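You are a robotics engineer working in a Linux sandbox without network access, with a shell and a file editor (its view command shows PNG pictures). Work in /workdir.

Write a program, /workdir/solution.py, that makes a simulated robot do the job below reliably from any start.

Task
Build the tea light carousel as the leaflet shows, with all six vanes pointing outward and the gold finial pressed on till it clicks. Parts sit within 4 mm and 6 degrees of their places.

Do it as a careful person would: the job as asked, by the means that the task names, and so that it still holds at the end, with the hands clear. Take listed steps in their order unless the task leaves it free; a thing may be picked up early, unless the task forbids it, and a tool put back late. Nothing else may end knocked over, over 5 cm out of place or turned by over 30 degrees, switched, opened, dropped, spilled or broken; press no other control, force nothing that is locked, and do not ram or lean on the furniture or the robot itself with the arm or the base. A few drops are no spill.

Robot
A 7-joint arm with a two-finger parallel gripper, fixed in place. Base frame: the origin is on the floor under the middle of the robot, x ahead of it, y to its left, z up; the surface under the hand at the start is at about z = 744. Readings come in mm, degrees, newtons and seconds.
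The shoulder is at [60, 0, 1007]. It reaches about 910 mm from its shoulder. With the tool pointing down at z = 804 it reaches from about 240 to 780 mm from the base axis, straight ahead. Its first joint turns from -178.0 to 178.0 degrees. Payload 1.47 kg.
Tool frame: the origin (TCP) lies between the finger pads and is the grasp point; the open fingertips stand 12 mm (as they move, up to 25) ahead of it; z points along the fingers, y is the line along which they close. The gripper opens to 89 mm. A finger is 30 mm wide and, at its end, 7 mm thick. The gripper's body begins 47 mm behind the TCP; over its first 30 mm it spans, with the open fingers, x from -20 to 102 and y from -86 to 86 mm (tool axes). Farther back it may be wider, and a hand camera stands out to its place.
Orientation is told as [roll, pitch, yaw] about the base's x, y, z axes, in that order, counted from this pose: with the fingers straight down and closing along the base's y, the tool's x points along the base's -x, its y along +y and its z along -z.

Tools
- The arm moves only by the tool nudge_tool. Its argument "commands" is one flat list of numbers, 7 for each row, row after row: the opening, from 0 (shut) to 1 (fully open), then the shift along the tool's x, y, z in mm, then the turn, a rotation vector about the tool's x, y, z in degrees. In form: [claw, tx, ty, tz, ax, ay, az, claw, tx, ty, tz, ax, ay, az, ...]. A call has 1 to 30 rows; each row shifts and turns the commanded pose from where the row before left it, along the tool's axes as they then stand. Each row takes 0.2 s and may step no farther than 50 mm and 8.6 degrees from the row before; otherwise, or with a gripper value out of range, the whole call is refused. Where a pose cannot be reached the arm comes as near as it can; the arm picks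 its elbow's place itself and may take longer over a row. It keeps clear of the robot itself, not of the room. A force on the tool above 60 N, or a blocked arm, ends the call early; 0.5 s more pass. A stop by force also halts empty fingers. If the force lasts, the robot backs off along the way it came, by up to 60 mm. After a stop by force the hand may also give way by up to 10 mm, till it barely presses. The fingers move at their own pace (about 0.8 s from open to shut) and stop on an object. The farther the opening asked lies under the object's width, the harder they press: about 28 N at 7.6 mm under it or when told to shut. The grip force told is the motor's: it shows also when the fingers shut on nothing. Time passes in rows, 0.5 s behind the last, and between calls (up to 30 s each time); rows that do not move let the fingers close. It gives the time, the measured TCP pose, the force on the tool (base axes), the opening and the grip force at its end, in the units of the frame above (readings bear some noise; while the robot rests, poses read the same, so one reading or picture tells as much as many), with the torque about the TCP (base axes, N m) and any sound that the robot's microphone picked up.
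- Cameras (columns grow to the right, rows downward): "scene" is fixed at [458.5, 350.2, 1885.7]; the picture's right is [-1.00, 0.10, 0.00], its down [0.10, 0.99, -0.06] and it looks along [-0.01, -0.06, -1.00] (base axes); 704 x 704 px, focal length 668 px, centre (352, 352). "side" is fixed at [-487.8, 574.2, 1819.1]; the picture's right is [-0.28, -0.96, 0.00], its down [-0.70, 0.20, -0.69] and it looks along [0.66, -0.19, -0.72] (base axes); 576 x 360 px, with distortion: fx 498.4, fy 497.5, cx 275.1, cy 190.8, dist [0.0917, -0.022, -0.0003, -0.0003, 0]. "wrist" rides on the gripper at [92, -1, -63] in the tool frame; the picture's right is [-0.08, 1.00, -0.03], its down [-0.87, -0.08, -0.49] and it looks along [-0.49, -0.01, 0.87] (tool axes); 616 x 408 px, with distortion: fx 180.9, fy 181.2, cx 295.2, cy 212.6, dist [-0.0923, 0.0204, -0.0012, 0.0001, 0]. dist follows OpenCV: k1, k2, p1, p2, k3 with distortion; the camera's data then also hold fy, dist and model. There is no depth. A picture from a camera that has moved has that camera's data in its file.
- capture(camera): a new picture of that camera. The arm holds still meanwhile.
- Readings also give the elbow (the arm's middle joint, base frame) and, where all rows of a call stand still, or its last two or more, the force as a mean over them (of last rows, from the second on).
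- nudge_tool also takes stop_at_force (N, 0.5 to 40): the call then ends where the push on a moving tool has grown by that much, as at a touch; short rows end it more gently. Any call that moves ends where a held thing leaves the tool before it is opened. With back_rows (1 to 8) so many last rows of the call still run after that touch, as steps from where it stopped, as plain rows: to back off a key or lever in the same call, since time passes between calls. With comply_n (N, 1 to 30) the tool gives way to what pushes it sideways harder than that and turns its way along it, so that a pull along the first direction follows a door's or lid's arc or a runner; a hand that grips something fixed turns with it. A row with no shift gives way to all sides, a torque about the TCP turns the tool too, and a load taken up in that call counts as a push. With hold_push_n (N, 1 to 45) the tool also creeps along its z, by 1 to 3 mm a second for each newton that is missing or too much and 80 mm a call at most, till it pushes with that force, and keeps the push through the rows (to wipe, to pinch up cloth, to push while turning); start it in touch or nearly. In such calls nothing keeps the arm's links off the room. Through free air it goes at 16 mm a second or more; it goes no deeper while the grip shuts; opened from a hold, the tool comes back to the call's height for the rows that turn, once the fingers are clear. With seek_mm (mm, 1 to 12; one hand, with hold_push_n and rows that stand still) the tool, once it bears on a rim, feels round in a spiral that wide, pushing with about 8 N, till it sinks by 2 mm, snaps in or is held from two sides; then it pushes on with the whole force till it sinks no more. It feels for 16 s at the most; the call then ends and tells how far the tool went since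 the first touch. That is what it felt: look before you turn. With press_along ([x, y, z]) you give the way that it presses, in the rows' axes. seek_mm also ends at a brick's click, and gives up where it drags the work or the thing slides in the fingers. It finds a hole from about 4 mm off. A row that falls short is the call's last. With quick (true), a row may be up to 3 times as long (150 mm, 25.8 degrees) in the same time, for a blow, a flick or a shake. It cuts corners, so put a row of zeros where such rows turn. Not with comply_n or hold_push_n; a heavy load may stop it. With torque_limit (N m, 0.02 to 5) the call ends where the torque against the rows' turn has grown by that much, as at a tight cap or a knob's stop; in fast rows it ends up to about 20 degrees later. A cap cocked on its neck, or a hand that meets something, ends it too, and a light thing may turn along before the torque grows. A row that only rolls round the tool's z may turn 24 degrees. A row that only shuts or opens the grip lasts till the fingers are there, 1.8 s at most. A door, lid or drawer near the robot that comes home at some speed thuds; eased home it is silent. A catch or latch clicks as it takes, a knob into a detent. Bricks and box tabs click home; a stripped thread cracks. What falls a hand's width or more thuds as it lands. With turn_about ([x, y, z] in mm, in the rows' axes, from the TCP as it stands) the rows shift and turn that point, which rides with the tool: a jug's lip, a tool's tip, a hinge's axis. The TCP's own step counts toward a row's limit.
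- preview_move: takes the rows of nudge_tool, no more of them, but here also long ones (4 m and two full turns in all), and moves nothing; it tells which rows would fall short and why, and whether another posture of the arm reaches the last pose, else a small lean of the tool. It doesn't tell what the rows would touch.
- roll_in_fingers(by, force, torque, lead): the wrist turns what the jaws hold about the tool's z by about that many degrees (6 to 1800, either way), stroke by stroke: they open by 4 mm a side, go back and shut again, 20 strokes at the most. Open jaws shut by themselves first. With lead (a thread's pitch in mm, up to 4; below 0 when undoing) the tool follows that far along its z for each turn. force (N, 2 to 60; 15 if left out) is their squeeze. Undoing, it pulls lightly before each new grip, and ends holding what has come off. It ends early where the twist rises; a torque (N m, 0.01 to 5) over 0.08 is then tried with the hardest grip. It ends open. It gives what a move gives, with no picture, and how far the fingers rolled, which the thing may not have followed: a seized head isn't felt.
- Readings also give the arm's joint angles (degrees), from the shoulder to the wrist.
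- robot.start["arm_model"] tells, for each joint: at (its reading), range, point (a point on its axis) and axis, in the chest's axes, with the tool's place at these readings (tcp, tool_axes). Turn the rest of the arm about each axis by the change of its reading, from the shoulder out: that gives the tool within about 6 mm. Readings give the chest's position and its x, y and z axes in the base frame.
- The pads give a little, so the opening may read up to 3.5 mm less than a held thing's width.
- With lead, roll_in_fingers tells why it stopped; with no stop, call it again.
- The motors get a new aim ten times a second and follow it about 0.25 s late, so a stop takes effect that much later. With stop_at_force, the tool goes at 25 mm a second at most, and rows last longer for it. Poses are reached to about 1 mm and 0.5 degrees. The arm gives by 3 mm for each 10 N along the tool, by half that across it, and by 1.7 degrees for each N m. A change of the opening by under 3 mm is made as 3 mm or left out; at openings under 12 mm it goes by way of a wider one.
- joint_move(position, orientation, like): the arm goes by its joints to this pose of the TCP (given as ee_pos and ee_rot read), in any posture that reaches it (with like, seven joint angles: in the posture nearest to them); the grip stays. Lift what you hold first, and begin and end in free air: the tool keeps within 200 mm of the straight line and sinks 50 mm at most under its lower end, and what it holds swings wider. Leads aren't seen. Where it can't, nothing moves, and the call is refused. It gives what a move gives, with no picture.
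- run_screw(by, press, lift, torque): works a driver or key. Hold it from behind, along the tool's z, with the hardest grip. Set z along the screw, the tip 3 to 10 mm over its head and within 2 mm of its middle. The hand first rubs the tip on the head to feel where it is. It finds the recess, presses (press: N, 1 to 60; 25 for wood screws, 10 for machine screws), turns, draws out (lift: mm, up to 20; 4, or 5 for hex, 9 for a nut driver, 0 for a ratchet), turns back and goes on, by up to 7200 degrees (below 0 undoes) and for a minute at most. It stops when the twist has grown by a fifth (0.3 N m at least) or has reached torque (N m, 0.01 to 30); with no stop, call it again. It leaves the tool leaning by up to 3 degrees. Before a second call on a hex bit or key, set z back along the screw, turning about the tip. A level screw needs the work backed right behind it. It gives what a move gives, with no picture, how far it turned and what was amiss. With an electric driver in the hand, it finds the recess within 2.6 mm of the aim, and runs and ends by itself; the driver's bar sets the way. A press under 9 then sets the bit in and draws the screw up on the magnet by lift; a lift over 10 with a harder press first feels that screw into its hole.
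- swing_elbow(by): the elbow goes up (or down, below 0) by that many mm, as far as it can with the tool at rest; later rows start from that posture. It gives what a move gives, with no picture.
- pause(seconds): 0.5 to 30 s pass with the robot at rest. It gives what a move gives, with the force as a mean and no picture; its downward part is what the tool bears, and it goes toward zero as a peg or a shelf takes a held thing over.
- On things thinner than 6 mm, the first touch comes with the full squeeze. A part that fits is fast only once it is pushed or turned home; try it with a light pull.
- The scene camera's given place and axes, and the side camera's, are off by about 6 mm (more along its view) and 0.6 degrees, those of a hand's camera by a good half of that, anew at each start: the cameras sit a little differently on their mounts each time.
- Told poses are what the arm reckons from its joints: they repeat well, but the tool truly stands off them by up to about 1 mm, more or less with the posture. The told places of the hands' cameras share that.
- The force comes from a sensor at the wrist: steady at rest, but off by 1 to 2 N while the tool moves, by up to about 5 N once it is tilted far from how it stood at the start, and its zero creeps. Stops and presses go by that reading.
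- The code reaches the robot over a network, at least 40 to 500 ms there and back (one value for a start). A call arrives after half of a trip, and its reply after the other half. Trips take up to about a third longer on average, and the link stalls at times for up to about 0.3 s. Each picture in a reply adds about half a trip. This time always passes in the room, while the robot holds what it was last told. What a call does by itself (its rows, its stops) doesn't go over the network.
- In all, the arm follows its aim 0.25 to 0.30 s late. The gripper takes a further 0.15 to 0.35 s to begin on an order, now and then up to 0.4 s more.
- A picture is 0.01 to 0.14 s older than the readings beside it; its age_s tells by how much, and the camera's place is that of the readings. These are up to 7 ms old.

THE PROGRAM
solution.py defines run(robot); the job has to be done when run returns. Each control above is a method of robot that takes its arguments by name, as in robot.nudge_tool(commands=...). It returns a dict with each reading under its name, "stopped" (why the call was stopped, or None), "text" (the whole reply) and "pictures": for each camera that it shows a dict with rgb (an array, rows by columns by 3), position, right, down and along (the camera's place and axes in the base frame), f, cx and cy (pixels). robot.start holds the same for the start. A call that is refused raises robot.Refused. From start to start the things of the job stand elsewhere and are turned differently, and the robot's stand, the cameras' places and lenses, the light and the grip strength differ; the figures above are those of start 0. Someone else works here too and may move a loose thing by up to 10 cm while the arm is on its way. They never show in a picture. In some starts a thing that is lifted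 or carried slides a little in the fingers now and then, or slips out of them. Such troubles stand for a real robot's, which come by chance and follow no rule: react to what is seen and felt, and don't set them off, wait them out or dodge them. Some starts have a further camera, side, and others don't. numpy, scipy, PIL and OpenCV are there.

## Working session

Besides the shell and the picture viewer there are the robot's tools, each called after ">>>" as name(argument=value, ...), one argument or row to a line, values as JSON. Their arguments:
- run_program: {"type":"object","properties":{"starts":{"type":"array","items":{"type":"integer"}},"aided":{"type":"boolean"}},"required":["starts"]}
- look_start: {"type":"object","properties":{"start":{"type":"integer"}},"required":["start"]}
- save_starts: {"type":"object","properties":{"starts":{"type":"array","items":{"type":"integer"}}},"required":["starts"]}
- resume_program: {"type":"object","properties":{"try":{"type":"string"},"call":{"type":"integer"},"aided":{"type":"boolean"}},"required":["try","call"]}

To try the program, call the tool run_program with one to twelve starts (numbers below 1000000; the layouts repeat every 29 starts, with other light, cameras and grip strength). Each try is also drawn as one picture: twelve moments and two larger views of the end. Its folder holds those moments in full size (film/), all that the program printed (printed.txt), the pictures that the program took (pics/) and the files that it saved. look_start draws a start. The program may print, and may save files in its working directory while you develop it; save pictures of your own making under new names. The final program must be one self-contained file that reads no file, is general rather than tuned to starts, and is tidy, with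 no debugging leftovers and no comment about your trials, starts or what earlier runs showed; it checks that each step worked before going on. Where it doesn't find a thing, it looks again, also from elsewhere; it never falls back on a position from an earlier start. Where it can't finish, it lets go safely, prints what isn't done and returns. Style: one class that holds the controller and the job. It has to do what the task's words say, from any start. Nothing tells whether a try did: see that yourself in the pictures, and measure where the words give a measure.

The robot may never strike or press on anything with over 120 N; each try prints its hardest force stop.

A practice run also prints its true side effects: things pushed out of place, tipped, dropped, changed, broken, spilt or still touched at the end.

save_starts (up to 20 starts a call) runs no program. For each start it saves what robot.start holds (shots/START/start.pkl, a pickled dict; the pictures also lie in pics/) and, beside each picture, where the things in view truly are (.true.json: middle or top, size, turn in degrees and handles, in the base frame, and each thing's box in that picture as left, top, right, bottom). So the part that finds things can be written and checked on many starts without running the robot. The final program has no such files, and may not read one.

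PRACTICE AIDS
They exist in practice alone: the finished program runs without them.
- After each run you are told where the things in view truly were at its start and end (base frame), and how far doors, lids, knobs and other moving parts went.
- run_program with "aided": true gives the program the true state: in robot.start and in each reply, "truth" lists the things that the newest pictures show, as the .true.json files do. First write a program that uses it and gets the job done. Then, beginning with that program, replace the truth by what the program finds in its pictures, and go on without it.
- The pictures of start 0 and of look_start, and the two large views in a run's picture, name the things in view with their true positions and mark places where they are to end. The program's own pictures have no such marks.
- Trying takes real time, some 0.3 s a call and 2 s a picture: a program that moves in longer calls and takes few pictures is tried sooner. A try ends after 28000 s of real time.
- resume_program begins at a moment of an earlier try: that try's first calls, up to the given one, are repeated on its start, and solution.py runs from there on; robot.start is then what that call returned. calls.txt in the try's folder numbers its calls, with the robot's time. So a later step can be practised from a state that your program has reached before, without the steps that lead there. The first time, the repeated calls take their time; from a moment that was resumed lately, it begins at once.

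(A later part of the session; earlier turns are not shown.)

>>> run_program(
  starts=[9,11,13,14,15,16,17,18,19],
)

```text
start 9: the program ran to its end; ended at 1178 s after 633 calls; force stops 0; side effects: none; picture: runs/022_start9/film.png
truly, at the start (base frame, mm): carousel base middle [532.0, -116.0, 754.0], turned 75.0 degrees; tea light middle [350.0, -168.0, 739.0], turned 33.0 degrees; tea light middle [327.0, -385.0, 739.0], turned -79.0 degrees; tea light middle [586.0, -527.0, 739.0], turned -110.0 degrees; tea light middle [600.0, -256.0, 739.0], turned -118.0 degrees; carousel spindle middle [470.0, -274.0, 833.0], turned -49.0 degrees; turntable middle [354.0, -70.0, 744.0], turned -17.0 degrees; fir tree middle [543.0, -371.0, 758.0], turned -162.0 degrees; fir tree middle [332.0, -297.0, 758.0], turned -116.0 degrees; fir tree middle [564.0, -418.0, 758.0], turned 113.0 degrees; fir tree middle [757.0, -440.0, 758.0], turned -64.0 degrees; vane hub middle [299.0, 158.0, 739.0], turned 101.0 degrees; wooden vane middle [525.0, 381.0, 738.0], turned -113.0 degrees; wooden vane middle [366.0, 387.0, 738.0], turned 109.0 degrees; wooden vane middle [361.0, 210.0, 738.0], turned 166.0 degrees; wooden vane middle [602.0, 163.0, 738.0], turned 45.0 degrees
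truly, at the end (base frame, mm): carousel base middle [532.0, -116.0, 754.0], turned 75.0 degrees; tea light middle [572.0, -185.0, 757.0], turned 2.0 degrees; tea light middle [493.0, -46.0, 757.0], turned 11.0 degrees; tea light middle [463.0, -155.0, 757.0], turned -34.0 degrees; tea light middle [602.0, -76.0, 757.0], turned -19.0 degrees; carousel spindle middle [533.0, -116.0, 846.0], turned -114.0 degrees; turntable middle [533.0, -116.0, 800.0], turned 122.0 degrees; fir tree middle [516.0, -88.0, 820.0], turned 64.0 degrees; fir tree middle [561.0, -99.0, 820.0], turned -54.0 degrees; fir tree middle [550.0, -144.0, 820.0], turned -170.0 degrees; fir tree middle [506.0, -133.0, 820.0], turned -34.0 degrees; vane hub middle [534.0, -116.0, 921.0], turned 0.0 degrees; wooden vane middle [471.0, -117.0, 930.0], turned -180.0 degrees; wooden vane middle [502.0, -62.0, 930.0], turned 120.0 degrees; wooden vane middle [503.0, -171.0, 929.0], turned -120.0 degrees; wooden vane middle [566.0, -61.0, 929.0], turned 60.0 degrees

start 11: the program ran to its end; ended at 1018 s after 603 calls; force stops 0; side effects: none; picture: runs/022_start11/film.png
truly, at the start (base frame, mm): carousel base middle [469.0, -152.0, 758.0], turned 5.0 degrees; tea light middle [314.0, -263.0, 742.0], turned 178.0 degrees; tea light middle [415.0, -377.0, 742.0], turned -108.0 degrees; tea light middle [522.0, -462.0, 742.0], turned 15.0 degrees; tea light middle [392.0, -302.0, 742.0], turned -74.0 degrees; carousel spindle middle [562.0, -336.0, 839.0], turned 158.0 degrees; turntable middle [350.0, 40.0, 747.0], turned 56.0 degrees; fir tree middle [619.0, -496.0, 762.0], turned 14.0 degrees; fir tree middle [309.0, -413.0, 762.0], turned -131.0 degrees; fir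 tree middle [349.0, -366.0, 762.0], turned 81.0 degrees; fir tree middle [640.0, -444.0, 762.0], turned -109.0 degrees; vane hub middle [324.0, 218.0, 742.0], turned 149.0 degrees; wooden vane middle [640.0, 259.0, 741.0], turned -23.0 degrees; wooden vane middle [349.0, 357.0, 741.0], turned 67.0 degrees; wooden vane middle [730.0, 173.0, 741.0], turned -25.0 degrees; wooden vane middle [540.0, 143.0, 760.0], turned -15.0 degrees
truly, at the end (base frame, mm): carousel base middle [469.0, -152.0, 758.0], turned 5.0 degrees; tea light middle [522.0, -89.0, 761.0], turned 179.0 degrees; tea light middle [416.0, -216.0, 761.0], turned -136.0 degrees; tea light middle [406.0, -100.0, 761.0], turned 126.0 degrees; tea light middle [532.0, -206.0, 761.0], turned -53.0 degrees; carousel spindle middle [471.0, -153.0, 853.0], turned 95.0 degrees; turntable middle [470.0, -153.0, 806.0], turned 108.0 degrees; fir tree middle [439.0, -163.0, 827.0], turned 31.0 degrees; fir tree middle [481.0, -185.0, 826.0], turned 142.0 degrees; fir tree middle [503.0, -142.0, 826.0], turned 128.0 degrees; fir tree middle [460.0, -121.0, 827.0], turned -83.0 degrees; vane hub middle [473.0, -153.0, 931.0], turned -26.0 degrees; wooden vane middle [418.0, -190.0, 940.0], turned -146.0 degrees; wooden vane middle [468.0, -88.0, 940.0], turned 94.0 degrees; wooden vane middle [414.0, -125.0, 941.0], turned 154.0 degrees; wooden vane middle [477.0, -219.0, 939.0], turned -86.0 degrees

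start 13: the program ran to its end; ended at 1505 s after 777 calls; force stops 0; side effects: none; picture: runs/022_start13/film.png
truly, at the start (base frame, mm): carousel base middle [531.0, 353.0, 771.0], turned 45.0 degrees; tea light middle [764.0, -89.0, 755.0], turned 42.0 degrees; tea light middle [253.0, 456.0, 755.0], turned 98.0 degrees; tea light middle [706.0, 36.0, 755.0], turned 146.0 degrees; tea light middle [439.0, 182.0, 755.0], turned 135.0 degrees; carousel spindle middle [704.0, 236.0, 853.0], turned -100.0 degrees; turntable middle [279.0, 296.0, 760.0], turned 25.0 degrees; fir tree middle [476.0, 141.0, 775.0], turned -19.0 degrees; fir tree middle [656.0, 120.0, 775.0], turned -34.0 degrees; fir tree middle [650.0, 171.0, 775.0], turned 54.0 degrees; fir tree middle [832.0, 286.0, 775.0], turned 23.0 degrees; vane hub middle [571.0, 73.0, 755.0], turned 140.0 degrees; wooden vane middle [176.0, 715.0, 754.0], turned 34.0 degrees; wooden vane middle [465.0, 528.0, 754.0], turned -82.0 degrees; wooden vane middle [337.0, 635.0, 754.0], turned 159.0 degrees; wooden vane middle [176.0, 392.0, 754.0], turned -51.0 degrees
truly, at the end (base frame, mm): carousel base middle [531.0, 353.0, 771.0], turned 45.0 degrees; tea light middle [448.0, 352.0, 774.0], turned 82.0 degrees; tea light middle [531.0, 436.0, 774.0], turned -174.0 degrees; tea light middle [530.0, 269.0, 774.0], turned 63.0 degrees; tea light middle [614.0, 353.0, 774.0], turned 179.0 degrees; carousel spindle middle [532.0, 354.0, 867.0], turned -113.0 degrees; turntable middle [531.0, 353.0, 819.0], turned 76.0 degrees; fir tree middle [523.0, 320.0, 840.0], turned 52.0 degrees; fir tree middle [541.0, 387.0, 839.0], turned 114.0 degrees; fir tree middle [565.0, 345.0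, 840.0], turned -162.0 degrees; fir tree middle [499.0, 362.0, 840.0], turned 24.0 degrees; vane hub middle [532.0, 355.0, 946.0], turned 30.0 degrees; wooden vane middle [475.0, 322.0, 955.0], turned -150.0 degrees; wooden vane middle [590.0, 322.0, 954.0], turned -30.0 degrees; wooden vane middle [532.0, 421.0, 953.0], turned 90.0 degrees; wooden vane middle [590.0, 388.0, 953.0], turned 30.0 degrees

start 14: the program ran to its end; ended at 735 s after 413 calls; force stops 0; side effects: none; picture: runs/022_start14/film.png
truly, at the start (base frame, mm): carousel base middle [557.0, 183.0, 768.0], turned -54.0 degrees; tea light middle [251.0, 200.0, 751.0], turned 91.0 degrees; tea light middle [541.0, -197.0, 751.0], turned 144.0 degrees; tea light middle [702.0, -10.0, 751.0], turned 43.0 degrees; tea light middle [731.0, -59.0, 751.0], turned 0.0 degrees; carousel spindle middle [612.0, -48.0, 847.0], turned -31.0 degrees; turntable middle [348.0, 172.0, 757.0], turned -134.0 degrees; fir tree middle [609.0, -237.0, 771.0], turned -131.0 degrees; fir tree middle [669.0, -127.0, 771.0], turned 58.0 degrees; fir tree middle [653.0, 62.0, 771.0], turned 104.0 degrees; fir tree middle [819.0, -191.0, 771.0], turned 77.0 degrees; vane hub middle [513.0, -104.0, 751.0], turned 64.0 degrees; wooden vane middle [493.0, 463.0, 751.0], turned -52.0 degrees; wooden vane middle [417.0, 618.0, 751.0], turned -175.0 degrees; wooden vane middle [219.0, 337.0, 751.0], turned 128.0 degrees; wooden vane middle [417.0, 386.0, 769.0], turned 31.0 degrees
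truly, at the end (base frame, mm): carousel base middle [557.0, 183.0, 768.0], turned -54.0 degrees; tea light middle [638.0, 171.0, 771.0], turned 157.0 degrees; tea light middle [570.0, 263.0, 771.0], turned -179.0 degrees; tea light middle [545.0, 103.0, 771.0], turned -43.0 degrees; tea light middle [477.0, 196.0, 771.0], turned -28.0 degrees; carousel spindle middle [558.0, 183.0, 861.0], turned -16.0 degrees; turntable middle [558.0, 183.0, 814.0], turned 71.0 degrees; fir tree middle [569.0, 215.0, 834.0], turned -91.0 degrees; fir tree middle [548.0, 152.0, 835.0], turned -109.0 degrees; fir tree middle [589.0, 173.0, 834.0], turned 141.0 degrees; fir tree middle [527.0, 194.0, 835.0], turned 25.0 degrees; vane hub middle [558.0, 183.0, 938.0], turned -36.0 degrees; wooden vane middle [493.0, 463.0, 751.0], turned -52.0 degrees; wooden vane middle [417.0, 618.0, 751.0], turned -175.0 degrees; wooden vane middle [219.0, 337.0, 751.0], turned 128.0 degrees; wooden vane middle [417.0, 386.0, 769.0], turned 31.0 degrees

start 15: the program ran to its end; ended at 1156 s after 657 calls; force stops 0; side effects: none; picture: runs/022_start15/film.png
truly, at the start (base frame, mm): carousel base middle [458.0, -161.0, 768.0], turned -96.0 degrees; tea light middle [517.0, -405.0, 752.0], turned 47.0 degrees; tea light middle [363.0, -484.0, 752.0], turned -179.0 degrees; tea light middle [264.0, -476.0, 752.0], turned -151.0 degrees; tea light middle [288.0, -598.0, 752.0], turned -44.0 degrees; carousel spindle middle [439.0, -361.0, 847.0], turned -127.0 degrees; turntable middle [395.0, 82.0, 757.0], turned -85.0 degrees; fir tree middle [617.0, -240.0, 771.0], turned 105.0 degrees; fir tree middle [368.0, -551.0, 771.0], turned -172.0 degrees; fir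 tree middle [272.0, -531.0, 771.0], turned 98.0 degrees; fir tree middle [413.0, -416.0, 771.0], turned -30.0 degrees; vane hub middle [269.0, -378.0, 752.0], turned 160.0 degrees; wooden vane middle [641.0, 188.0, 770.0], turned -22.0 degrees; wooden vane middle [643.0, 287.0, 751.0], turned 145.0 degrees; wooden vane middle [603.0, 94.0, 770.0], turned -22.0 degrees; wooden vane middle [647.0, -44.0, 751.0], turned 90.0 degrees
truly, at the end (base frame, mm): carousel base middle [458.0, -161.0, 768.0], turned -96.0 degrees; tea light middle [395.0, -212.0, 771.0], turned -6.0 degrees; tea light middle [521.0, -111.0, 771.0], turned -100.0 degrees; tea light middle [509.0, -224.0, 771.0], turned -110.0 degrees; tea light middle [407.0, -98.0, 771.0], turned -84.0 degrees; carousel spindle middle [459.0, -161.0, 860.0], turned -75.0 degrees; turntable middle [459.0, -161.0, 814.0], turned -160.0 degrees; fir tree middle [490.0, -150.0, 834.0], turned -138.0 degrees; fir tree middle [428.0, -172.0, 835.0], turned -19.0 degrees; fir tree middle [448.0, -130.0, 834.0], turned -42.0 degrees; fir tree middle [470.0, -192.0, 834.0], turned -12.0 degrees; vane hub middle [461.0, -161.0, 937.0], turned -107.0 degrees; wooden vane middle [480.0, -99.0, 944.0], turned 73.0 degrees; wooden vane middle [398.0, -175.0, 946.0], turned -167.0 degrees; wooden vane middle [417.0, -114.0, 946.0], turned 133.0 degrees; wooden vane middle [505.0, -208.0, 944.0], turned -47.0 degrees

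start 16: the program ran to its end; ended at 1376 s after 667 calls; force stops 0; side effects: none; picture: runs/022_start16/film.png
truly, at the start (base frame, mm): carousel base middle [419.0, 192.0, 768.0], turned -96.0 degrees; tea light middle [549.0, -286.0, 752.0], turned -97.0 degrees; tea light middle [538.0, -92.0, 752.0], turned 157.0 degrees; tea light middle [235.0, 260.0, 752.0], turned -47.0 degrees; tea light middle [603.0, 146.0, 752.0], turned 152.0 degrees; carousel spindle middle [499.0, 47.0, 848.0], turned 163.0 degrees; turntable middle [245.0, 377.0, 758.0], turned 176.0 degrees; fir tree middle [339.0, -72.0, 772.0], turned 169.0 degrees; fir tree middle [760.0, -137.0, 772.0], turned -174.0 degrees; fir tree middle [276.0, -2.0, 772.0], turned -50.0 degrees; fir tree middle [458.0, -224.0, 772.0], turned -46.0 degrees; vane hub middle [471.0, -103.0, 752.0], turned -51.0 degrees; wooden vane middle [670.0, 476.0, 751.0], turned -23.0 degrees; wooden vane middle [520.0, 582.0, 751.0], turned 72.0 degrees; wooden vane middle [333.0, 712.0, 751.0], turned 112.0 degrees; wooden vane middle [446.0, 439.0, 770.0], turned 7.0 degrees
truly, at the end (base frame, mm): carousel base middle [419.0, 192.0, 768.0], turned -96.0 degrees; tea light middle [356.0, 140.0, 771.0], turned -115.0 degrees; tea light middle [470.0, 129.0, 771.0], turned 127.0 degrees; tea light middle [482.0, 243.0, 771.0], turned 64.0 degrees; tea light middle [367.0, 255.0, 771.0], turned -95.0 degrees; carousel spindle middle [419.0, 192.0, 861.0], turned 159.0 degrees; turntable middle [419.0, 192.0, 815.0], turned 155.0 degrees; fir tree middle [449.0, 178.0, 835.0], turned -40.0 degrees; fir tree middle [405.0, 162.0, 835.0], turned -153.0 degrees; fir tree middle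 [434.0, 222.0, 835.0], turned -13.0 degrees; fir tree middle [390.0, 207.0, 836.0], turned 146.0 degrees; vane hub middle [420.0, 191.0, 938.0], turned 38.0 degrees; wooden vane middle [369.0, 151.0, 947.0], turned -142.0 degrees; wooden vane middle [429.0, 127.0, 946.0], turned -82.0 degrees; wooden vane middle [361.0, 216.0, 947.0], turned 158.0 degrees; wooden vane middle [412.0, 255.0, 947.0], turned 98.0 degrees

start 17: the program ran to its end; ended at 982 s after 550 calls; force stops 0; side effects: none; picture: runs/022_start17/film.png
truly, at the start (base frame, mm): carousel base middle [439.0, -73.0, 762.0], turned -97.0 degrees; tea light middle [240.0, -82.0, 745.0], turned 89.0 degrees; tea light middle [226.0, -180.0, 745.0], turned 36.0 degrees; tea light middle [277.0, -3.0, 745.0], turned -98.0 degrees; tea light middle [576.0, -396.0, 745.0], turned -5.0 degrees; carousel spindle middle [358.0, -231.0, 846.0], turned -70.0 degrees; turntable middle [379.0, 138.0, 751.0], turned -115.0 degrees; fir tree middle [234.0, -407.0, 767.0], turned -148.0 degrees; fir tree middle [590.0, -304.0, 767.0], turned -147.0 degrees; fir tree middle [428.0, -484.0, 767.0], turned -66.0 degrees; fir tree middle [460.0, -349.0, 767.0], turned 20.0 degrees; vane hub middle [281.0, 272.0, 745.0], turned 160.0 degrees; wooden vane middle [660.0, 311.0, 744.0], turned 115.0 degrees; wooden vane middle [633.0, 101.0, 744.0], turned 79.0 degrees; wooden vane middle [501.0, 421.0, 744.0], turned -43.0 degrees; wooden vane middle [363.0, 298.0, 744.0], turned 96.0 degrees
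truly, at the end (base frame, mm): carousel base middle [439.0, -73.0, 762.0], turned -97.0 degrees; tea light middle [506.0, -20.0, 765.0], turned 98.0 degrees; tea light middle [371.0, -125.0, 765.0], turned 106.0 degrees; tea light middle [491.0, -140.0, 765.0], turned -119.0 degrees; tea light middle [387.0, -5.0, 765.0], turned -25.0 degrees; carousel spindle middle [441.0, -72.0, 860.0], turned -75.0 degrees; turntable middle [440.0, -73.0, 812.0], turned 35.0 degrees; fir tree middle [461.0, -102.0, 832.0], turned -136.0 degrees; fir tree middle [421.0, -44.0, 833.0], turned 85.0 degrees; fir tree middle [412.0, -93.0, 833.0], turned 117.0 degrees; fir tree middle [469.0, -53.0, 832.0], turned 113.0 degrees; vane hub middle [443.0, -72.0, 941.0], turned 54.0 degrees; wooden vane middle [376.0, -65.0, 951.0], turned 174.0 degrees; wooden vane middle [415.0, -10.0, 950.0], turned 115.0 degrees; wooden vane middle [403.0, -127.0, 950.0], turned -126.0 degrees; wooden vane middle [511.0, -79.0, 948.0], turned -6.0 degrees

start 18: the program ran to its end; ended at 683 s after 408 calls; force stops 0; side effects: none; picture: runs/022_start18/film.png
truly, at the start (base frame, mm): carousel base middle [489.0, 231.0, 766.0], turned -33.0 degrees; tea light middle [726.0, 209.0, 750.0], turned 1.0 degrees; tea light middle [512.0, -21.0, 750.0], turned 60.0 degrees; tea light middle [607.0, 116.0, 750.0], turned 153.0 degrees; tea light middle [359.0, 136.0, 750.0], turned -78.0 degrees; carousel spindle middle [669.0, 19.0, 844.0], turned -156.0 degrees; turntable middle [298.0, 270.0, 756.0], turned 144.0 degrees; fir tree middle [599.0, -23.0, 770.0], turned -57.0 degrees; fir tree middle [707.0, -99.0, 770.0], turned 45.0 degrees; fir tree middle [711.0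, -50.0, 770.0], turned 19.0 degrees; fir tree middle [811.0, 1.0, 770.0], turned 138.0 degrees; vane hub middle [667.0, -230.0, 750.0], turned 52.0 degrees; wooden vane middle [262.0, 612.0, 750.0], turned 58.0 degrees; wooden vane middle [431.0, 656.0, 750.0], turned 139.0 degrees; wooden vane middle [656.0, 332.0, 750.0], turned -75.0 degrees; wooden vane middle [424.0, 481.0, 768.0], turned 47.0 degrees
truly, at the end (base frame, mm): carousel base middle [489.0, 231.0, 766.0], turned -33.0 degrees; tea light middle [412.0, 215.0, 769.0], turned 15.0 degrees; tea light middle [504.0, 154.0, 769.0], turned 45.0 degrees; tea light middle [473.0, 309.0, 769.0], turned 178.0 degrees; tea light middle [566.0, 247.0, 769.0], turned -9.0 degrees; carousel spindle middle [489.0, 232.0, 857.0], turned -159.0 degrees; turntable middle [489.0, 232.0, 812.0], turned 157.0 degrees; fir tree middle [502.0, 262.0, 832.0], turned -107.0 degrees; fir tree middle [459.0, 245.0, 832.0], turned -55.0 degrees; fir tree middle [519.0, 219.0, 832.0], turned -79.0 degrees; fir tree middle [476.0, 202.0, 832.0], turned -97.0 degrees; vane hub middle [489.0, 232.0, 932.0], turned -154.0 degrees; wooden vane middle [262.0, 612.0, 750.0], turned 58.0 degrees; wooden vane middle [431.0, 656.0, 750.0], turned 139.0 degrees; wooden vane middle [656.0, 332.0, 750.0], turned -75.0 degrees; wooden vane middle [424.0, 481.0, 768.0], turned 47.0 degrees

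start 19: the program ran to its end; ended at 1448 s after 775 calls; force stops 0; side effects: none; picture: runs/022_start19/film.png
truly, at the start (base frame, mm): carousel base middle [393.0, 145.0, 772.0], turned 48.0 degrees; tea light middle [357.0, -167.0, 756.0], turned -28.0 degrees; tea light middle [506.0, -188.0, 756.0], turned 107.0 degrees; tea light middle [678.0, -107.0, 756.0], turned -96.0 degrees; tea light middle [358.0, 657.0, 756.0], turned 77.0 degrees; carousel spindle middle [586.0, -41.0, 852.0], turned 111.0 degrees; turntable middle [329.0, 337.0, 762.0], turned -52.0 degrees; fir tree middle [485.0, -123.0, 776.0], turned 3.0 degrees; fir tree middle [741.0, -110.0, 776.0], turned -153.0 degrees; fir tree middle [516.0, -9.0, 776.0], turned -22.0 degrees; fir tree middle [664.0, 119.0, 776.0], turned 146.0 degrees; vane hub middle [340.0, -65.0, 756.0], turned -90.0 degrees; wooden vane middle [262.0, 538.0, 756.0], turned 52.0 degrees; wooden vane middle [548.0, 654.0, 755.0], turned 76.0 degrees; wooden vane middle [276.0, 422.0, 755.0], turned 175.0 degrees; wooden vane middle [660.0, 488.0, 755.0], turned -53.0 degrees
truly, at the end (base frame, mm): carousel base middle [393.0, 145.0, 772.0], turned 48.0 degrees; tea light middle [474.0, 149.0, 775.0], turned 60.0 degrees; tea light middle [389.0, 226.0, 775.0], turned 37.0 degrees; tea light middle [396.0, 63.0, 775.0], turned -61.0 degrees; tea light middle [311.0, 140.0, 775.0], turned 13.0 degrees; carousel spindle middle [394.0, 145.0, 866.0], turned 120.0 degrees; turntable middle [393.0, 145.0, 819.0], turned -118.0 degrees; fir tree middle [409.0, 174.0, 839.0], turned 66.0 degrees; fir tree middle [378.0, 116.0, 840.0], turned -20.0 degrees; fir tree middle [423.0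, 129.0, 839.0], turned -132.0 degrees; fir tree middle [364.0, 161.0, 840.0], turned 12.0 degrees; vane hub middle [395.0, 146.0, 943.0], turned 2.0 degrees; wooden vane middle [331.0, 144.0, 952.0], turned -178.0 degrees; wooden vane middle [361.0, 201.0, 949.0], turned 122.0 degrees; wooden vane middle [426.0, 203.0, 948.0], turned 62.0 degrees; wooden vane middle [663.0, 495.0, 755.0], turned -52.0 degrees
```

```bash
cd /workdir; dev/q 022
```

```text
## 022_start11
 25 calibrated 0.973 734.26 [ 469.07 -152.55 7
fini 343 plan False 8.33 az -169 z [-0. -0. -1.] gc 4.2 cpu 0.4
fini 350 plan False 7.94 az -172 z [ 0. 0. -1.] gc 4.2 cpu 0.4
fini 356 PUTDOWN
fini  ! 396 ['heard: snap'] [0.4, 0.4, 17.6]
vane 426 bearer [ 2.67 -1.52 0.46] [ 1.01 1.06 -0.34] tilt [ 1.15 -0.72] [0.73 0.72]
vane 426 seat 0.38 [ 1.34 -0.63 -0.6 ] [ 1.86 -1.57 0.04]
vane 456 seat 0.74 [ 0.32 -1.06 -0.37] [-2.16 3.93 -0.66]
vane 482 seat 0.86 [ 0.42 0.22 -0.28] [-0.11 3.33 0.84]
vane 511 seat 0.78 [ 0.61 -0.77 -0.02] [-1.66 3.39 -0.11]
vane 511 plan False 3.47 az -15 z [ 0.03 -0.41 -0.91] gc 1.9 cpu 0.2
vane 516 plan False 3.27 az -15 z [ 0.03 -0.41 -0.91] gc 1.9 cpu 0.2
vane 522 PUTDOWN
vane 555 plan False 4.58 az -14 z [ 0.17 -0.46 -0.87] gc 2.8 cpu 0.2
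vane 562 plan False 4.15 az -14 z [ 0.17 -0.46 -0.87] gc 2.8 cpu 0.2
vane 568 PUTDOWN
vane END None cpu 133 real 1089
## 022_start13
 22 calibrated 0.983 747.05 [529.85 352.62 747
spin 140 recognise tree {'reach': 12} False 0.17 [649. 170. 747.] [0. 0. 0.] 1.0
tree 208 inhand True [ 1.64 -0.02 1.11] [ 0.57 4.07 -0.22] [-0.31 0.54] 0.68
tree tree (4 to go): the arm did not get through (out of reach).
tree 210 feel False off [ -2.31 -1.36 -36.59] F [0.4, -0.3, -0.1]
tree 210 PUTDOWN
tree tree (4 to go): no clear way was found.
tree tree (4 to go): no clear way was found.
tree 215 feel False off [ -1.55 -1.96 -41.2 ] F [0.2, -0.5, -0.2]
tree 256 plan False inf cpu 0.5
tree 261 recognise tree {} True 0.41 [648. 277. 760.] [ 29.76 -19.8 12.87] -0.15
tree 261 plan False 8.19 az -24 z [-0.1 0.05 -0.99] gc 5.4 cpu 0.3
tree 263 recognise tree {} False 0.38 [648. 277. 760.] [0. 0. 0.] -0.15
tree tree (3 to go): a tree is not where it was seen.
tree 267 plan False inf cpu 0.5
tree 273 recognise tree {} True 0.39 [647. 277. 760.] [ 20.7 -12.89 12.87] -0.15
tree 273 plan False 8.1 az -27 z [-0.1 0.05 -0.99] gc 5.4 cpu 0.3
tree 275 recognise tree {} True 0.39 [621. 293. 747.] [-25.66 15.8 -12.87] 1.0
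tree 275 plan False inf cpu 0.5
tree 275 DRAG [621.07 293.14 747.05]
tree tree (3 to go): the tree cannot be reached.
tree 279 plan False inf cpu 0.5
tree 285 recognise tree {} True 0.49 [642. 282. 760.] [ 21.24 -10.96 12.88] -0.15
tree 285 plan False inf cpu 0.3
tree 285 DRAG [642.31 282.17 759.92]
tree 287 feel False off [-0.02 0.4 23.57] F [-0.1, -0.2, 0.8]
tree 327 plan False inf cpu 0.5
tree 334 recognise tree {} True 0.49 [640. 280. 760.] [17.03 -4.48 12.87] -0.15
tree 334 plan False inf cpu 0.3
tree 334 DRAG [639.79 279.73 759.92]
tree 336 feel False off [ 0.38 0.32 23.47] F [0.1, -0.2, 0.8]
tree 341 plan False inf cpu 0.5
tree 347 recognise tree {} True 0.39 [619. 278. 747.] [0.56 0.09 0. ] 1.0
tree 347 plan False inf cpu 0.5
tree 347 DRAG [618.93 277.8 747.05]
tree tree (2 to go): the tree cannot be reached.
tree 351 plan False inf cpu 0.5
tree 357 recognise tree {} True 0.39 [620. 277. 747.] [ 0.59 -1. -0. ] 1.0
tree 357 plan False inf cpu 0.5
tree 357 DRAG [619.52 276.8 747.05]
tree 362 feel False off [ 1.15 -0.67 24.19] F [0.6, -0.7, 0.6]
tree 367 plan False inf cpu 0.5
tree 373 recognise tree {} True 0.41 [641. 273. 758.] [24.33 1.8 11.26] 0.18
tree 373 plan False inf cpu 0.4
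tree 373 DRAG [641.18 272.86 758.31]
tree 376 feel False off [ 0.16 0.45 13.14] F [0.0, -0.4, 0.0]
fini  ! 500 ['heard: snap'] [0.3, -0.4, 8.8]
vane 508 plan False 5.57 az -82 z [-0.01 0.17 -0.98] gc 4.2 cpu 0.3
vane 511 plan False 5.54 az -82 z [-0.01 0.17 -0.98] gc 4.2 cpu 0.3
vane 517 PUTDOWN
vane 550 seat 0.77 [ 0.39 -0.19 -0.56] [-1.71 4.6 0.35]
vane  ! 563 stopped in row 8: the held thing left the tool [] [0.5, -0.5, 0.3]
vane vane (5 to go): the vane left the fingers.
vane 578 plan False 7.28 az -59 z [-0.23 0.01 -0.97] gc 4.2 cpu 0.4
vane 581 plan False 7.24 az -59 z [-0.23 0.01 -0.97] gc 4.2 cpu 0.4
vane 587 PUTDOWN
vane 590 feel False off [ 0.19 -0.08 8.77] F [0.5, -0.3, 0.4]
vane 619 seat 0.77 [ 0.83 -0.67 -0.1 ] [-1.31 3.83 -0.68]
vane 647 seat 0.8 [ 0.72 0.24 -0.19] [-1.76 3.52 -0.13]
vane  ! 661 stopped in row 9: the held thing left the tool ['heard: thud'] [0.1, -0.3, 0.0]
vane vane (3 to go): the vane left the fingers.
vane 676 recognise vane {} True 1.001 [179. 525. 765.] [ -5.34 9.76 -13.16] 0.86
vane 694 inhand True [-0.23 0.03 0.13] [ 0.21 -3.61 0.08] [-0.53 0.42] 0.76
vane 731 seat 0.79 [ 0.35 -0.71 0.32] [-1.07 3.41 -0.16]
vane 731 plan False 6.05 az 34 z [-0.01 0.01 -1. ] gc 4.9 cpu 0.2
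vane 736 plan False 5.83 az 33 z [-0.01 0.01 -1. ] gc 4.9 cpu 0.2
vane 742 PUTDOWN
vane END None cpu 196 real 1519
## 022_start14
 23 calibrated 0.956 745.36 [557.82 183.71 745
fini 330 plan False inf cpu 0.1
fini 335 plan False inf cpu 0.1
fini 335 DRAG [869.59 -89.43 754.84]
fini 338 feel False off [-0.51 0.02 11.06] F [0.4, 0.4, 0.0]
fini 343 plan False inf cpu 0.1
fini 349 plan False inf cpu 0.1
fini 349 DRAG [870.85 -88.34 754.85]
fini 352 feel False off [-0.04 0.31 12.66] F [0.1, 0.0, -0.3]
fini 357 plan False inf cpu 0.1
fini 363 plan False inf cpu 0.1
fini 363 DRAG [871.11 -88.48 754.86]
fini 366 feel False off [-0.61 0.15 12.14] F [0.3, 0.2, -0.1]
fini 371 plan False inf cpu 0.1
fini 377 plan False inf cpu 0.1
fini 377 DRAG [870.99 -88.26 754.85]
fini 380 feel False off [-0.23 0.69 12.55] F [0.4, 0.4, 0.0]
fini 385 plan False inf cpu 0.1
fini 391 plan False inf cpu 0.1
fini 391 DRAG [871.12 -88.29 754.86]
fini 394 feel False off [-0.02 0.15 12.55] F [0.3, 0.5, -0.1]
fini 399 plan False inf cpu 0.1
fini 405 plan False inf cpu 0.1
fini 405 DRAG [870.51 -88. 750.84]
fini 408 feel False off [-0.26 -0.08 16.76] F [0.2, 0.2, 0.4]
fini Not done: finial (1 to go) and the steps after it.
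fini END finial (1 to go) cpu 98 real 781
## 022_start15
 19 calibrated 0.95 744.48 [ 457.92 -160.91 74
tree 265 feel False off [0.36 0.28 6.12] F [0.7, 0.4, -0.3]
fini  ! 361 ['heard: snap'] [0.7, -0.2, 16.8]
vane 372 inhand False [-0.27 0.16 -0.16] [ 3.52 -0.2 -0.85]
vane 382 feel False off [ 0.35 -0.18 8.49] F [0.5, -0.5, 2.0]
vane 383 feel False off [ 0.35 -0.88 7.89] F [0.5, -0.5, 2.3]
vane 391 feel False off [ 0.82 -0.31 13.53] F [0.6, -0.3, 1.6]
vane 393 feel False off [-0.08 -0.23 14.23] F [1.0, -0.6, 2.1]
vane 395 feel False off [ 0.31 -0.19 8.33] F [0.5, -0.6, 1.6]
vane 396 feel False off [ 0.81 -0.69 8.03] F [0.7, -0.6, 2.2]
vane 404 feel False off [ 0.13 -0.57 8.07] F [0.4, -0.8, 1.7]
vane 405 feel False off [ 0.43 -0.67 7.77] F [1.0, -0.7, 2.4]
vane 407 feel False off [ 0.16 -0.36 13.87] F [0.5, -0.3, 1.8]
vane 409 feel False off [ 0.56 0.11 14.07] F [0.7, -0.6, 1.9]
vane 411 feel False off [ 0.04 -0.13 14.57] F [0.6, -0.5, 1.8]
vane vane (6 to go): the vane did not go in.
vane 413 PUTDOWN
vane 452 bearer [3.64 0.07 0.53] [0.03 0.89 0.37] tilt [ 0.95 -0.11] [0.83 0.84]
vane 452 seat 0.8 [ 0.71 -0.22 -0.3 ] [-1.25 5.23 0.2 ]
vane 472 inhand True [-0.05 0. 0.13] [-1.34 -3.62 0.01] [-0.32 0.22] 0.8
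vane 520 inhand False [-0.36 0.1 -0.22] [ 3.54 -0.39 -0.92]
vane 531 feel False off [ 0.24 -0.51 10.72] F [-0.3, -0.1, 1.3]
vane 532 feel False off [ 0.44 -0.91 10.32] F [-1.7, -0.1, 1.8]
vane 537 bearer [ 0.74 -0.74 0.53] [-0.26 -0.21 3.49] tilt [0.92 0.18] [0.79 0.8 ]
vane 540 feel False off [-0.23 0.03 10.35] F [-0.4, -0.1, 1.4]
vane 541 feel False off [ 0.07 -0.97 9.95] F [-1.7, 0.1, 1.6]
vane 543 feel False off [ 0.27 0.26 14.45] F [0.8, -0.2, 1.7]
vane 545 feel False off [ 0.57 -0.59 11.25] F [0.0, -0.3, 1.5]
vane 546 feel False off [ 0.07 -1.19 8.85] F [-0.3, -0.5, 1.7]
vane 551 bearer [-2.85 -0.81 0.33] [-0.19 -1.2 4.31] tilt [0.1 0.04] [0.76 0.79]
vane 554 feel False off [ 0.68 -0.46 7.91] F [0.5, -0.1, 1.2]
vane 555 feel False off [0.78 0.34 7.81] F [0.8, -0.1, 1.7]
vane 557 feel False off [ 0.66 0.08 14.01] F [0.6, 0.0, 1.5]
vane 559 feel False off [ 0.56 -0.32 14.21] F [0.8, -0.2, 1.7]
vane 561 feel False off [ 0.48 -0.56 7.91] F [0.6, -0.5, 1.6]
vane 562 feel False off [ 0.38 -0.36 7.91] F [0.5, -0.7, 2.1]
vane vane (3 to go): the vane did not go in.
vane 564 PUTDOWN
vane 567 feel False off [-0.25 0.74 5.02] F [1.0, -0.7, 2.7]
vane 601 seat 0.87 [ 0.62 0.18 -0.5 ] [-0.51 4.01 0.08]
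vane END None cpu 155 real 1385
## 022_start16
 6 survey {'tea light': 2}
 26 calibrated 0.96 744.41 [418.51 192.07 744.
tea  ! 76 stopped in row 10: the held thing left the tool [] [0.0, -0.3, -0.2]
tea tea light (3 to go): the tea light left the fingers.
tree 248 inhand True [ 0.9 -0.04 1.66] [ 0.34 0.74 -0.11] [-0.52 0.63] 0.74
tree  ! 273 stopped in row 9: the held thing left the tool ['heard: thud, thud'] [0.6, 0.0, -0.3]
tree tree (3 to go): the tree left the fingers.
fini  ! 429 ['heard: snap'] [0.5, -0.5, 26.4]
vane  ! 451 stopped in row 1: the held thing left the tool ['heard: thud, thud'] [1.0, -0.1, -0.4]
vane vane (6 to go): the vane left the fingers.
vane 458 plan False 8.45 az -39 z [ 0.09 0.17 -0.98] gc 6.0 cpu 0.5
vane 489 seat 0.57 [-0.42 -0.81 -2.48] [ 1.12 -2.09 1.83]
vane 507 inhand True [-0.12 0.14 0.22] [-0.48 -6.84 -0.06] [-0.56 0.52] 0.7
vane 516 plan False 4.27 az -75 z [-0.28 -0.07 -0.96] gc 2.4 cpu 0.3
vane 523 plan False 3.69 az -75 z [-0.28 -0.07 -0.96] gc 2.4 cpu 0.2
vane 528 inhand False [-0.54 -0.69 -0.7 ] [ 3.9 -1.07 0.41]
vane 529 PUTDOWN
vane 618 plan False 18.14 az 156 z [ 0.01 0.42 -0.91] gc 13.3 cpu 0.1
vane 623 plan False 18.28 az 156 z [ 0.01 0.42 -0.91] gc 13.3 cpu 0.1
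vane 629 PUTDOWN
vane 644 recognise vane {} True 0.87 [ 494. -123. 762.] [ 2.54 -6.13 0.02] 0.86
vane END None cpu 153 real 1359
## 022_start17
 21 calibrated 1.007 737.53 [438.69 -71.81 737
tea 111 recognise tree {'reach': 12} False 0.37 [ 460. -349. 738.] [0. 0. 0.] 1.0
tree 230 inhand True [ 0.99 -0.21 1.52] [ 0.04 -0.24 0.04] [-0.16 0.42] 0.49
fini 345 inhand True [-0.03 0.25 0.26] [ 0.3 3.96 -0.6 ] [-0.45 0.1 ] 0.42
fini  ! 361 ['heard: snap'] [0.1, 0.6, 10.5]
vane 390 seat 0.72 [ 0.07 -0.28 -0.05] [-2.2 3.77 0.12]
vane 417 seat 0.74 [ 0.34 -0.16 -0.56] [-0.18 3.44 -0.12]
vane 435 bearer [ 0.12 0.41 -0.02] [-0.32 0.04 2.67] tilt [ 0.88 -0.5 ] [0.66 0.64]
vane 444 seat 0.73 [ 0.22 -0.02 -0.81] [-0.77 3.64 0.47]
vane 471 plan False 4.34 az -40 z [-0.19 -0.22 -0.96] gc 2.5 cpu 0.2
vane 477 plan False 4.0 az -40 z [-0.19 -0.22 -0.96] gc 2.5 cpu 0.2
vane 483 PUTDOWN
vane END None cpu 131 real 1062
## 022_start18
 21 calibrated 0.932 743.56 [488.67 231.43 743
tree 226 inhand True [ 1.67 -0.11 0.79] [ 0.47 3.38 -0.23] [-0.42 0.52] 0.75
fini 325 plan False inf cpu 0.1
fini 330 plan False inf cpu 0.1
fini 330 DRAG [797.97 72.57 752.82]
fini 333 feel False off [ 0.74 -0.05 13.27] F [0.4, -0.4, 1.0]
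fini 338 plan False inf cpu 0.1
fini 344 plan False inf cpu 0.2
fini 344 DRAG [792.7 72.76 752.82]
fini 347 feel False off [ 0.79 -0.02 13.17] F [0.4, -0.4, 0.5]
fini 352 plan False inf cpu 0.1
fini 358 plan False inf cpu 0.1
fini 358 DRAG [785.62 72.42 752.82]
fini finial (1 to go): the fingers missed the finial.
fini 366 plan False inf cpu 0.1
fini 372 plan False inf cpu 0.1
fini 372 DRAG [807.83 143.06 752.82]
fini 375 feel False off [-0.09 0.34 13.57] F [0.3, -0.4, 0.8]
fini 380 plan False inf cpu 0.1
fini 386 plan False inf cpu 0.1
fini 386 DRAG [803.61 143.14 752.82]
fini 389 feel False off [ 0.21 -0.59 13.87] F [0.2, -0.4, 0.6]
fini 394 plan False inf cpu 0.1
fini 400 plan False inf cpu 0.1
fini 400 DRAG [800.23 143. 752.81]
fini 403 feel False off [ 0.4 -0.57 13.68] F [0.6, -0.8, 0.6]
fini Not done: finial (1 to go) and the steps after it.
fini END finial (1 to go) cpu 93 real 739
## 022_start19
 21 calibrated 0.963 748.89 [392.15 144.69 748
tree 242 inhand False [ 0.07 0.19 -0.16] [-0.17 -0.23 0.06] [-0.05 0.05] 0.31
tree 244 inhand False [ 0.08 -0.11 0. ] [ 0.07 -0.13 -0.13] [-0.06 0.04] 0.35
tree 246 inhand False [-0.08 0.06 0.13] [-0.06 0.29 0.17] [-0.08 0.02] 0.32
tree 253 seat 0.49 [-0.46 -0.22 -0.44] [ 0.24 -0.66 0. ]
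fini  ! 376 ['heard: snap'] [-1.0, -0.4, 34.8]
vane 377 plan False inf cpu 0.2
vane 384 recognise vane {} True 0.61 [460. 255. 767.] [-24.87 29. 10.5 ] 0.86
vane 386 recognise vane {} True 0.48 [460. 257. 767.] [-0.61 2.34 -0.01] 0.86
vane 389 feel False off [-5.19 -1.65 13.05] F [-0.4, -0.5, 0.2]
vane vane (6 to go): the fingers met something on their way to the vane.
vane 401 plan False 7.21 az 100 z [-0.13 -0.07 -0.99] gc 6.0 cpu 0.6
vane 403 plan False 7.1 az 100 z [-0.13 -0.08 -0.99] gc 6.0 cpu 0.7
vane 409 PUTDOWN
vane 435 inhand False [-0.02 -0.13 -0.04] [-0.07 0.07 0.07] [-0.09 0.04] 0.34
vane 446 seat 0.72 [-0.05 -0.23 -0.21] [-1.95 4.36 0.15]
vane 472 seat 0.76 [ 0.43 0.07 -0.05] [-1.16 3.71 0.31]
vane 532 seat 0.75 [-0.09 0.22 0.12] [0.07 3.39 0.34]
vane 532 plan False 15.67 az 127 z [ 0.22 0.36 -0.91] gc 13.3 cpu 0.2
vane 539 plan False 15.24 az 127 z [ 0.22 0.36 -0.91] gc 13.3 cpu 0.2
vane vane (2 to go): the fingers missed the vane.
vane 550 plan False 15.33 az 127 z [ 0.2 0.36 -0.91] gc 13.3 cpu 0.2
vane 558 plan False 15.23 az 126 z [ 0.22 0.36 -0.91] gc 13.3 cpu 0.2
vane vane (2 to go): the fingers missed the vane.
vane 564 feel False off [-1.93 -0.86 -6.15] F [-0.1, -0.7, -0.3]
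vane 569 plan False 4.43 az 86 z [ 0.49 0.08 -0.87] gc 1.4 cpu 0.2
vane 576 plan False 3.02 az 86 z [ 0.51 0.06 -0.86] gc 1.4 cpu 0.2
vane 582 PUTDOWN
vane 588 plan False 15.63 az 127 z [ 0.2 0.35 -0.91] gc 13.3 cpu 0.2
vane 596 plan False inf cpu 0.1
vane 596 DRAG [639.82 529.94 764.9 ]
vane 598 feel False off [0.54 0.33 8.78] F [0.6, -0.5, 0.4]
vane 605 plan False 15.41 az -54 z [ 0.22 0.36 -0.91] gc 12.3 cpu 0.2
vane 613 plan False 16.55 az -54 z [ 0.22 0.36 -0.91] gc 12.3 cpu 0.2
vane vane (2 to go): the fingers missed the vane.
vane 656 plan False 15.12 az 126 z [ 0.22 0.36 -0.9 ] gc 13.3 cpu 0.2
vane 662 plan False 14.98 az 126 z [ 0.23 0.36 -0.9 ] gc 13.3 cpu 0.2
vane vane (1 to go): the fingers missed the vane.
vane 673 plan False 14.89 az -54 z [ 0.21 0.36 -0.91] gc 12.3 cpu 0.2
vane 680 plan False 14.9 az -55 z [ 0.21 0.36 -0.91] gc 12.3 cpu 0.2
vane vane (1 to go): the fingers missed the vane.
vane 686 feel False off [-1.08 -0.73 -6.73] F [-0.2, -0.6, 0.4]
vane 691 plan False 16.19 az -55 z [ 0.22 0.36 -0.91] gc 12.3 cpu 0.2
vane 698 plan False 16.87 az -55 z [ 0.23 0.36 -0.91] gc 12.3 cpu 0.2
vane vane (1 to go): the fingers missed the vane.
vane 704 feel False off [-1.67 -1.64 -7.28] F [-0.4, -0.4, -0.2]
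vane 709 plan False 15.65 az -55 z [ 0.23 0.36 -0.91] gc 12.3 cpu 0.2
vane 717 plan False 17.66 az 126 z [ 0.22 0.36 -0.91] gc 13.3 cpu 0.2
vane 722 plan False 16.13 az -54 z [ 0.22 0.36 -0.91] gc 12.3 cpu 0.2
vane vane (1 to go): the fingers missed the vane.
vane 732 feel False off [-1.99 -0.55 -6.48] F [-0.4, -0.7, -0.1]
vane 737 plan False 19.51 az 126 z [ 0.21 0.36 -0.91] gc 13.3 cpu 0.2
vane 745 plan False 16.22 az 127 z [ 0.22 0.36 -0.91] gc 13.3 cpu 0.2
vane vane (1 to go): the fingers missed the vane.
vane 751 feel False off [-1.91 -0.68 -6.05] F [-0.2, -0.6, -0.2]
vane 756 plan False 15.66 az -53 z [ 0.2 0.36 -0.91] gc 12.3 cpu 0.2
vane 764 plan False inf cpu 0.1
vane 764 DRAG [641.64 534.16 764.92]
vane 768 feel False off [0.6 0.26 9.26] F [-0.3, -0.8, 0.7]
vane Not done: vane (1 to go) and the steps after it.
vane END vane (1 to go) cpu 163 real 1409
## 022_start9
 7 sight 0.5 [ 540.37 -115.77 718.4 ] [-0.38 -0.15 29.66]
 24 calibrated 0.932 731.35 [ 531.52 -116.39 7
tea 31 recognise block {'reach': 12} False 0.33 [ 472. -273. 731.] [0. 0. 0.] 1.0
tea tea light (2 to go): a tree is not where it was seen.
tree 229 recognise tree {} False 0.35 [ 543. -370. 731.] [0. 0. 0.] 1.0
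tree tree (3 to go): a tree is not where it was seen.
tree 239 recognise tree {} False 0.31 [ 560. -364. 744.] [0. 0. 0.] -0.15
tree tree (3 to go): a tree is not where it was seen.
tree 267 inhand False [ 0.04 -0.35 -0.17] [ 0.35 -0.28 -0.25] [0.04 0.07] 0.3
fini 385 bearer [ 0.41 -2.71 0.58] [ 0.59 0.37 -0.31] tilt [0.74 0.05] [0.56 0.46]
fini  ! 401 ['heard: snap'] [-0.3, -0.2, 26.2]
vane 402 plan False 7.74 az 7 z [-0.06 0.18 -0.98] gc 5.8 cpu 0.7
vane 428 inhand False [ 0.16 0.12 -0.08] [-0.06 0.07 -0.06] [-0.12 0.02] 0.34
vane 429 feel False off [ 1.06 -0.15 15.05] F [0.2, -0.5, 1.3]
vane 436 inhand False [ 0.16 0.16 -0.07] [-0.2 0.01 -0.09] [-0.12 0.03] 0.35
vane 437 feel False off [ 0.53 0.22 14.99] F [0.0, -0.8, 1.1]
vane 439 feel False off [ 0.53 -0.04 14.79] F [0.1, -0.4, 1.0]
vane 441 feel False off [ 0.73 0.37 15.39] F [0.4, -0.6, 0.9]
vane 449 feel False off [ 0.23 0.26 15.1 ] F [0.4, -0.6, 0.9]
vane 451 feel False off [ 0.94 0.06 15.3 ] F [0.5, -0.7, 0.8]
vane 453 feel False off [-0.01 -0.34 15.2 ] F [0.4, -0.6, 0.9]
vane 455 feel False off [ 0.29 0.67 15.7 ] F [0.5, -0.5, 1.2]
vane vane (6 to go): the vane did not go in.
vane 457 PUTDOWN
vane 495 bearer [ 3.2 -0.16 0.2 ] [ 0.51 0.48 -0.22] tilt [ 0.65 -0.22] [0.63 0.63]
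vane 495 seat 0.65 [ 0.92 -0.54 -0.28] [-1.4 4.51 0.18]
vane 521 seat 0.76 [ 0.79 -0.27 -0.3 ] [-1.84 3.56 0.14]
vane 547 seat 0.69 [ 1.09 -0.22 0.3 ] [-2.63 3.33 0.24]
vane 576 seat 0.67 [ 0.83 -0.17 -0.19] [-0.11 3.78 0.2 ]
vane 605 seat 0.64 [ 0.98 -0.15 0.27] [-2.3 3.51 0.72]
vane END None cpu 161 real 1317
```

```bash
cd /workdir && dev/w 22 13 190 256 | cut -c1-150; dev/x "many([(22,13,208,None,70),(22,13,256,'base',260),(22,13,261,'tree',70),(22,13,347,'tree',70),(22,9,229,'tree',70,'before'),(22,9,428,None,50),(22,19,384,'vane',90),(22,19,401,'vane',90)])"
```

```text
191 seat 0.73 [-0.03 -0.32 0.62] [ 0.65 -0.02 0.58]
191 ===== tree
191 plan True 4.04 az 120 z [ 0.22 -0.38 -0.9 ] gc 0.3 cpu 2.7
196 recognise tree {} True 0.82 [475. 142. 747.] [-0.41 1.12 -0.03] 1.0
196 plan True 3.97 az 122 z [ 0.23 -0.37 -0.9 ] gc 0.3 cpu 2.8
199 feel True off [ 0.47 -0.05 0.4 ] F [0.1, -0.1, 0.4]
200 fingers 0.0 21.6 27.0 F [0.2, -0.1, 0.8]
208 inhand True [ 1.64 -0.02 1.11] [ 0.57 4.07 -0.22] [-0.31 0.54] 0.68
tree (4 to go): the arm did not get through (out of reach).
210 feel False off [ -2.31 -1.36 -36.59] F [0.4, -0.3, -0.1]
210 PUTDOWN
210 ===== tree
210 plan True 1.64 az -28 z [-0.39 0.2 -0.9 ] gc 0.3 cpu 2.2
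tree (4 to go): no clear way was found.
214 ===== tree
214 plan True 6.09 az 165 z [ 0.54 -0.14 -0.83] gc 0.6 cpu 2.9
tree (4 to go): no clear way was found.
215 feel False off [ -1.55 -1.96 -41.2 ] F [0.2, -0.5, -0.2]
219 survey {}
219 ===== tree
219 plan True 8.28 az -105 z [ 0.11 0.42 -0.9 ] gc 0.3 cpu 2.8
224 recognise tree {} True 0.77 [649. 170. 747.] [ 0.51 -0.02 -0.02] 1.0
224 plan True 7.54 az 179 z [ 0.44 -0.01 -0.9 ] gc 0.3 cpu 2.8
230 recognise tree {} True 0.74 [649. 171. 747.] [-0.02 0.66 -0.07] 1.0
230 plan True 7.7 az -174 z [ 0.56 0.06 -0.83] gc 0.6 cpu 2.8
236 feel True off [0.33 0.04 0.03] F [-0.1, -0.4, 0.1]
237 fingers 0.0 21.6 26.3 F [0.0, 0.0, 0.2]
247 bearer [ 0.59 0.27 -0.09] [-0.06 0.12 0.67] tilt [0.09 0.1 ] [0.72 0.75]
249 bearer [-0.05 0.17 -0. ] [0.03 0.08 0.08] tilt [0.17 0.07] [0.7 0.75 0.73]
250 feel True off [ 0.02 -0.15 1.22] F [0.5, -0.8, 2.2]
251 fingers 26.52 26.5 0.1 F [0.3, -0.5, -0.1]
256 seat 0.63 [-0.39 0.71 -0.74] [-0.04 -1. 0.52]
256 ===== tree
256 plan True inf cpu 0.5
256 plan False inf cpu 0.5
```

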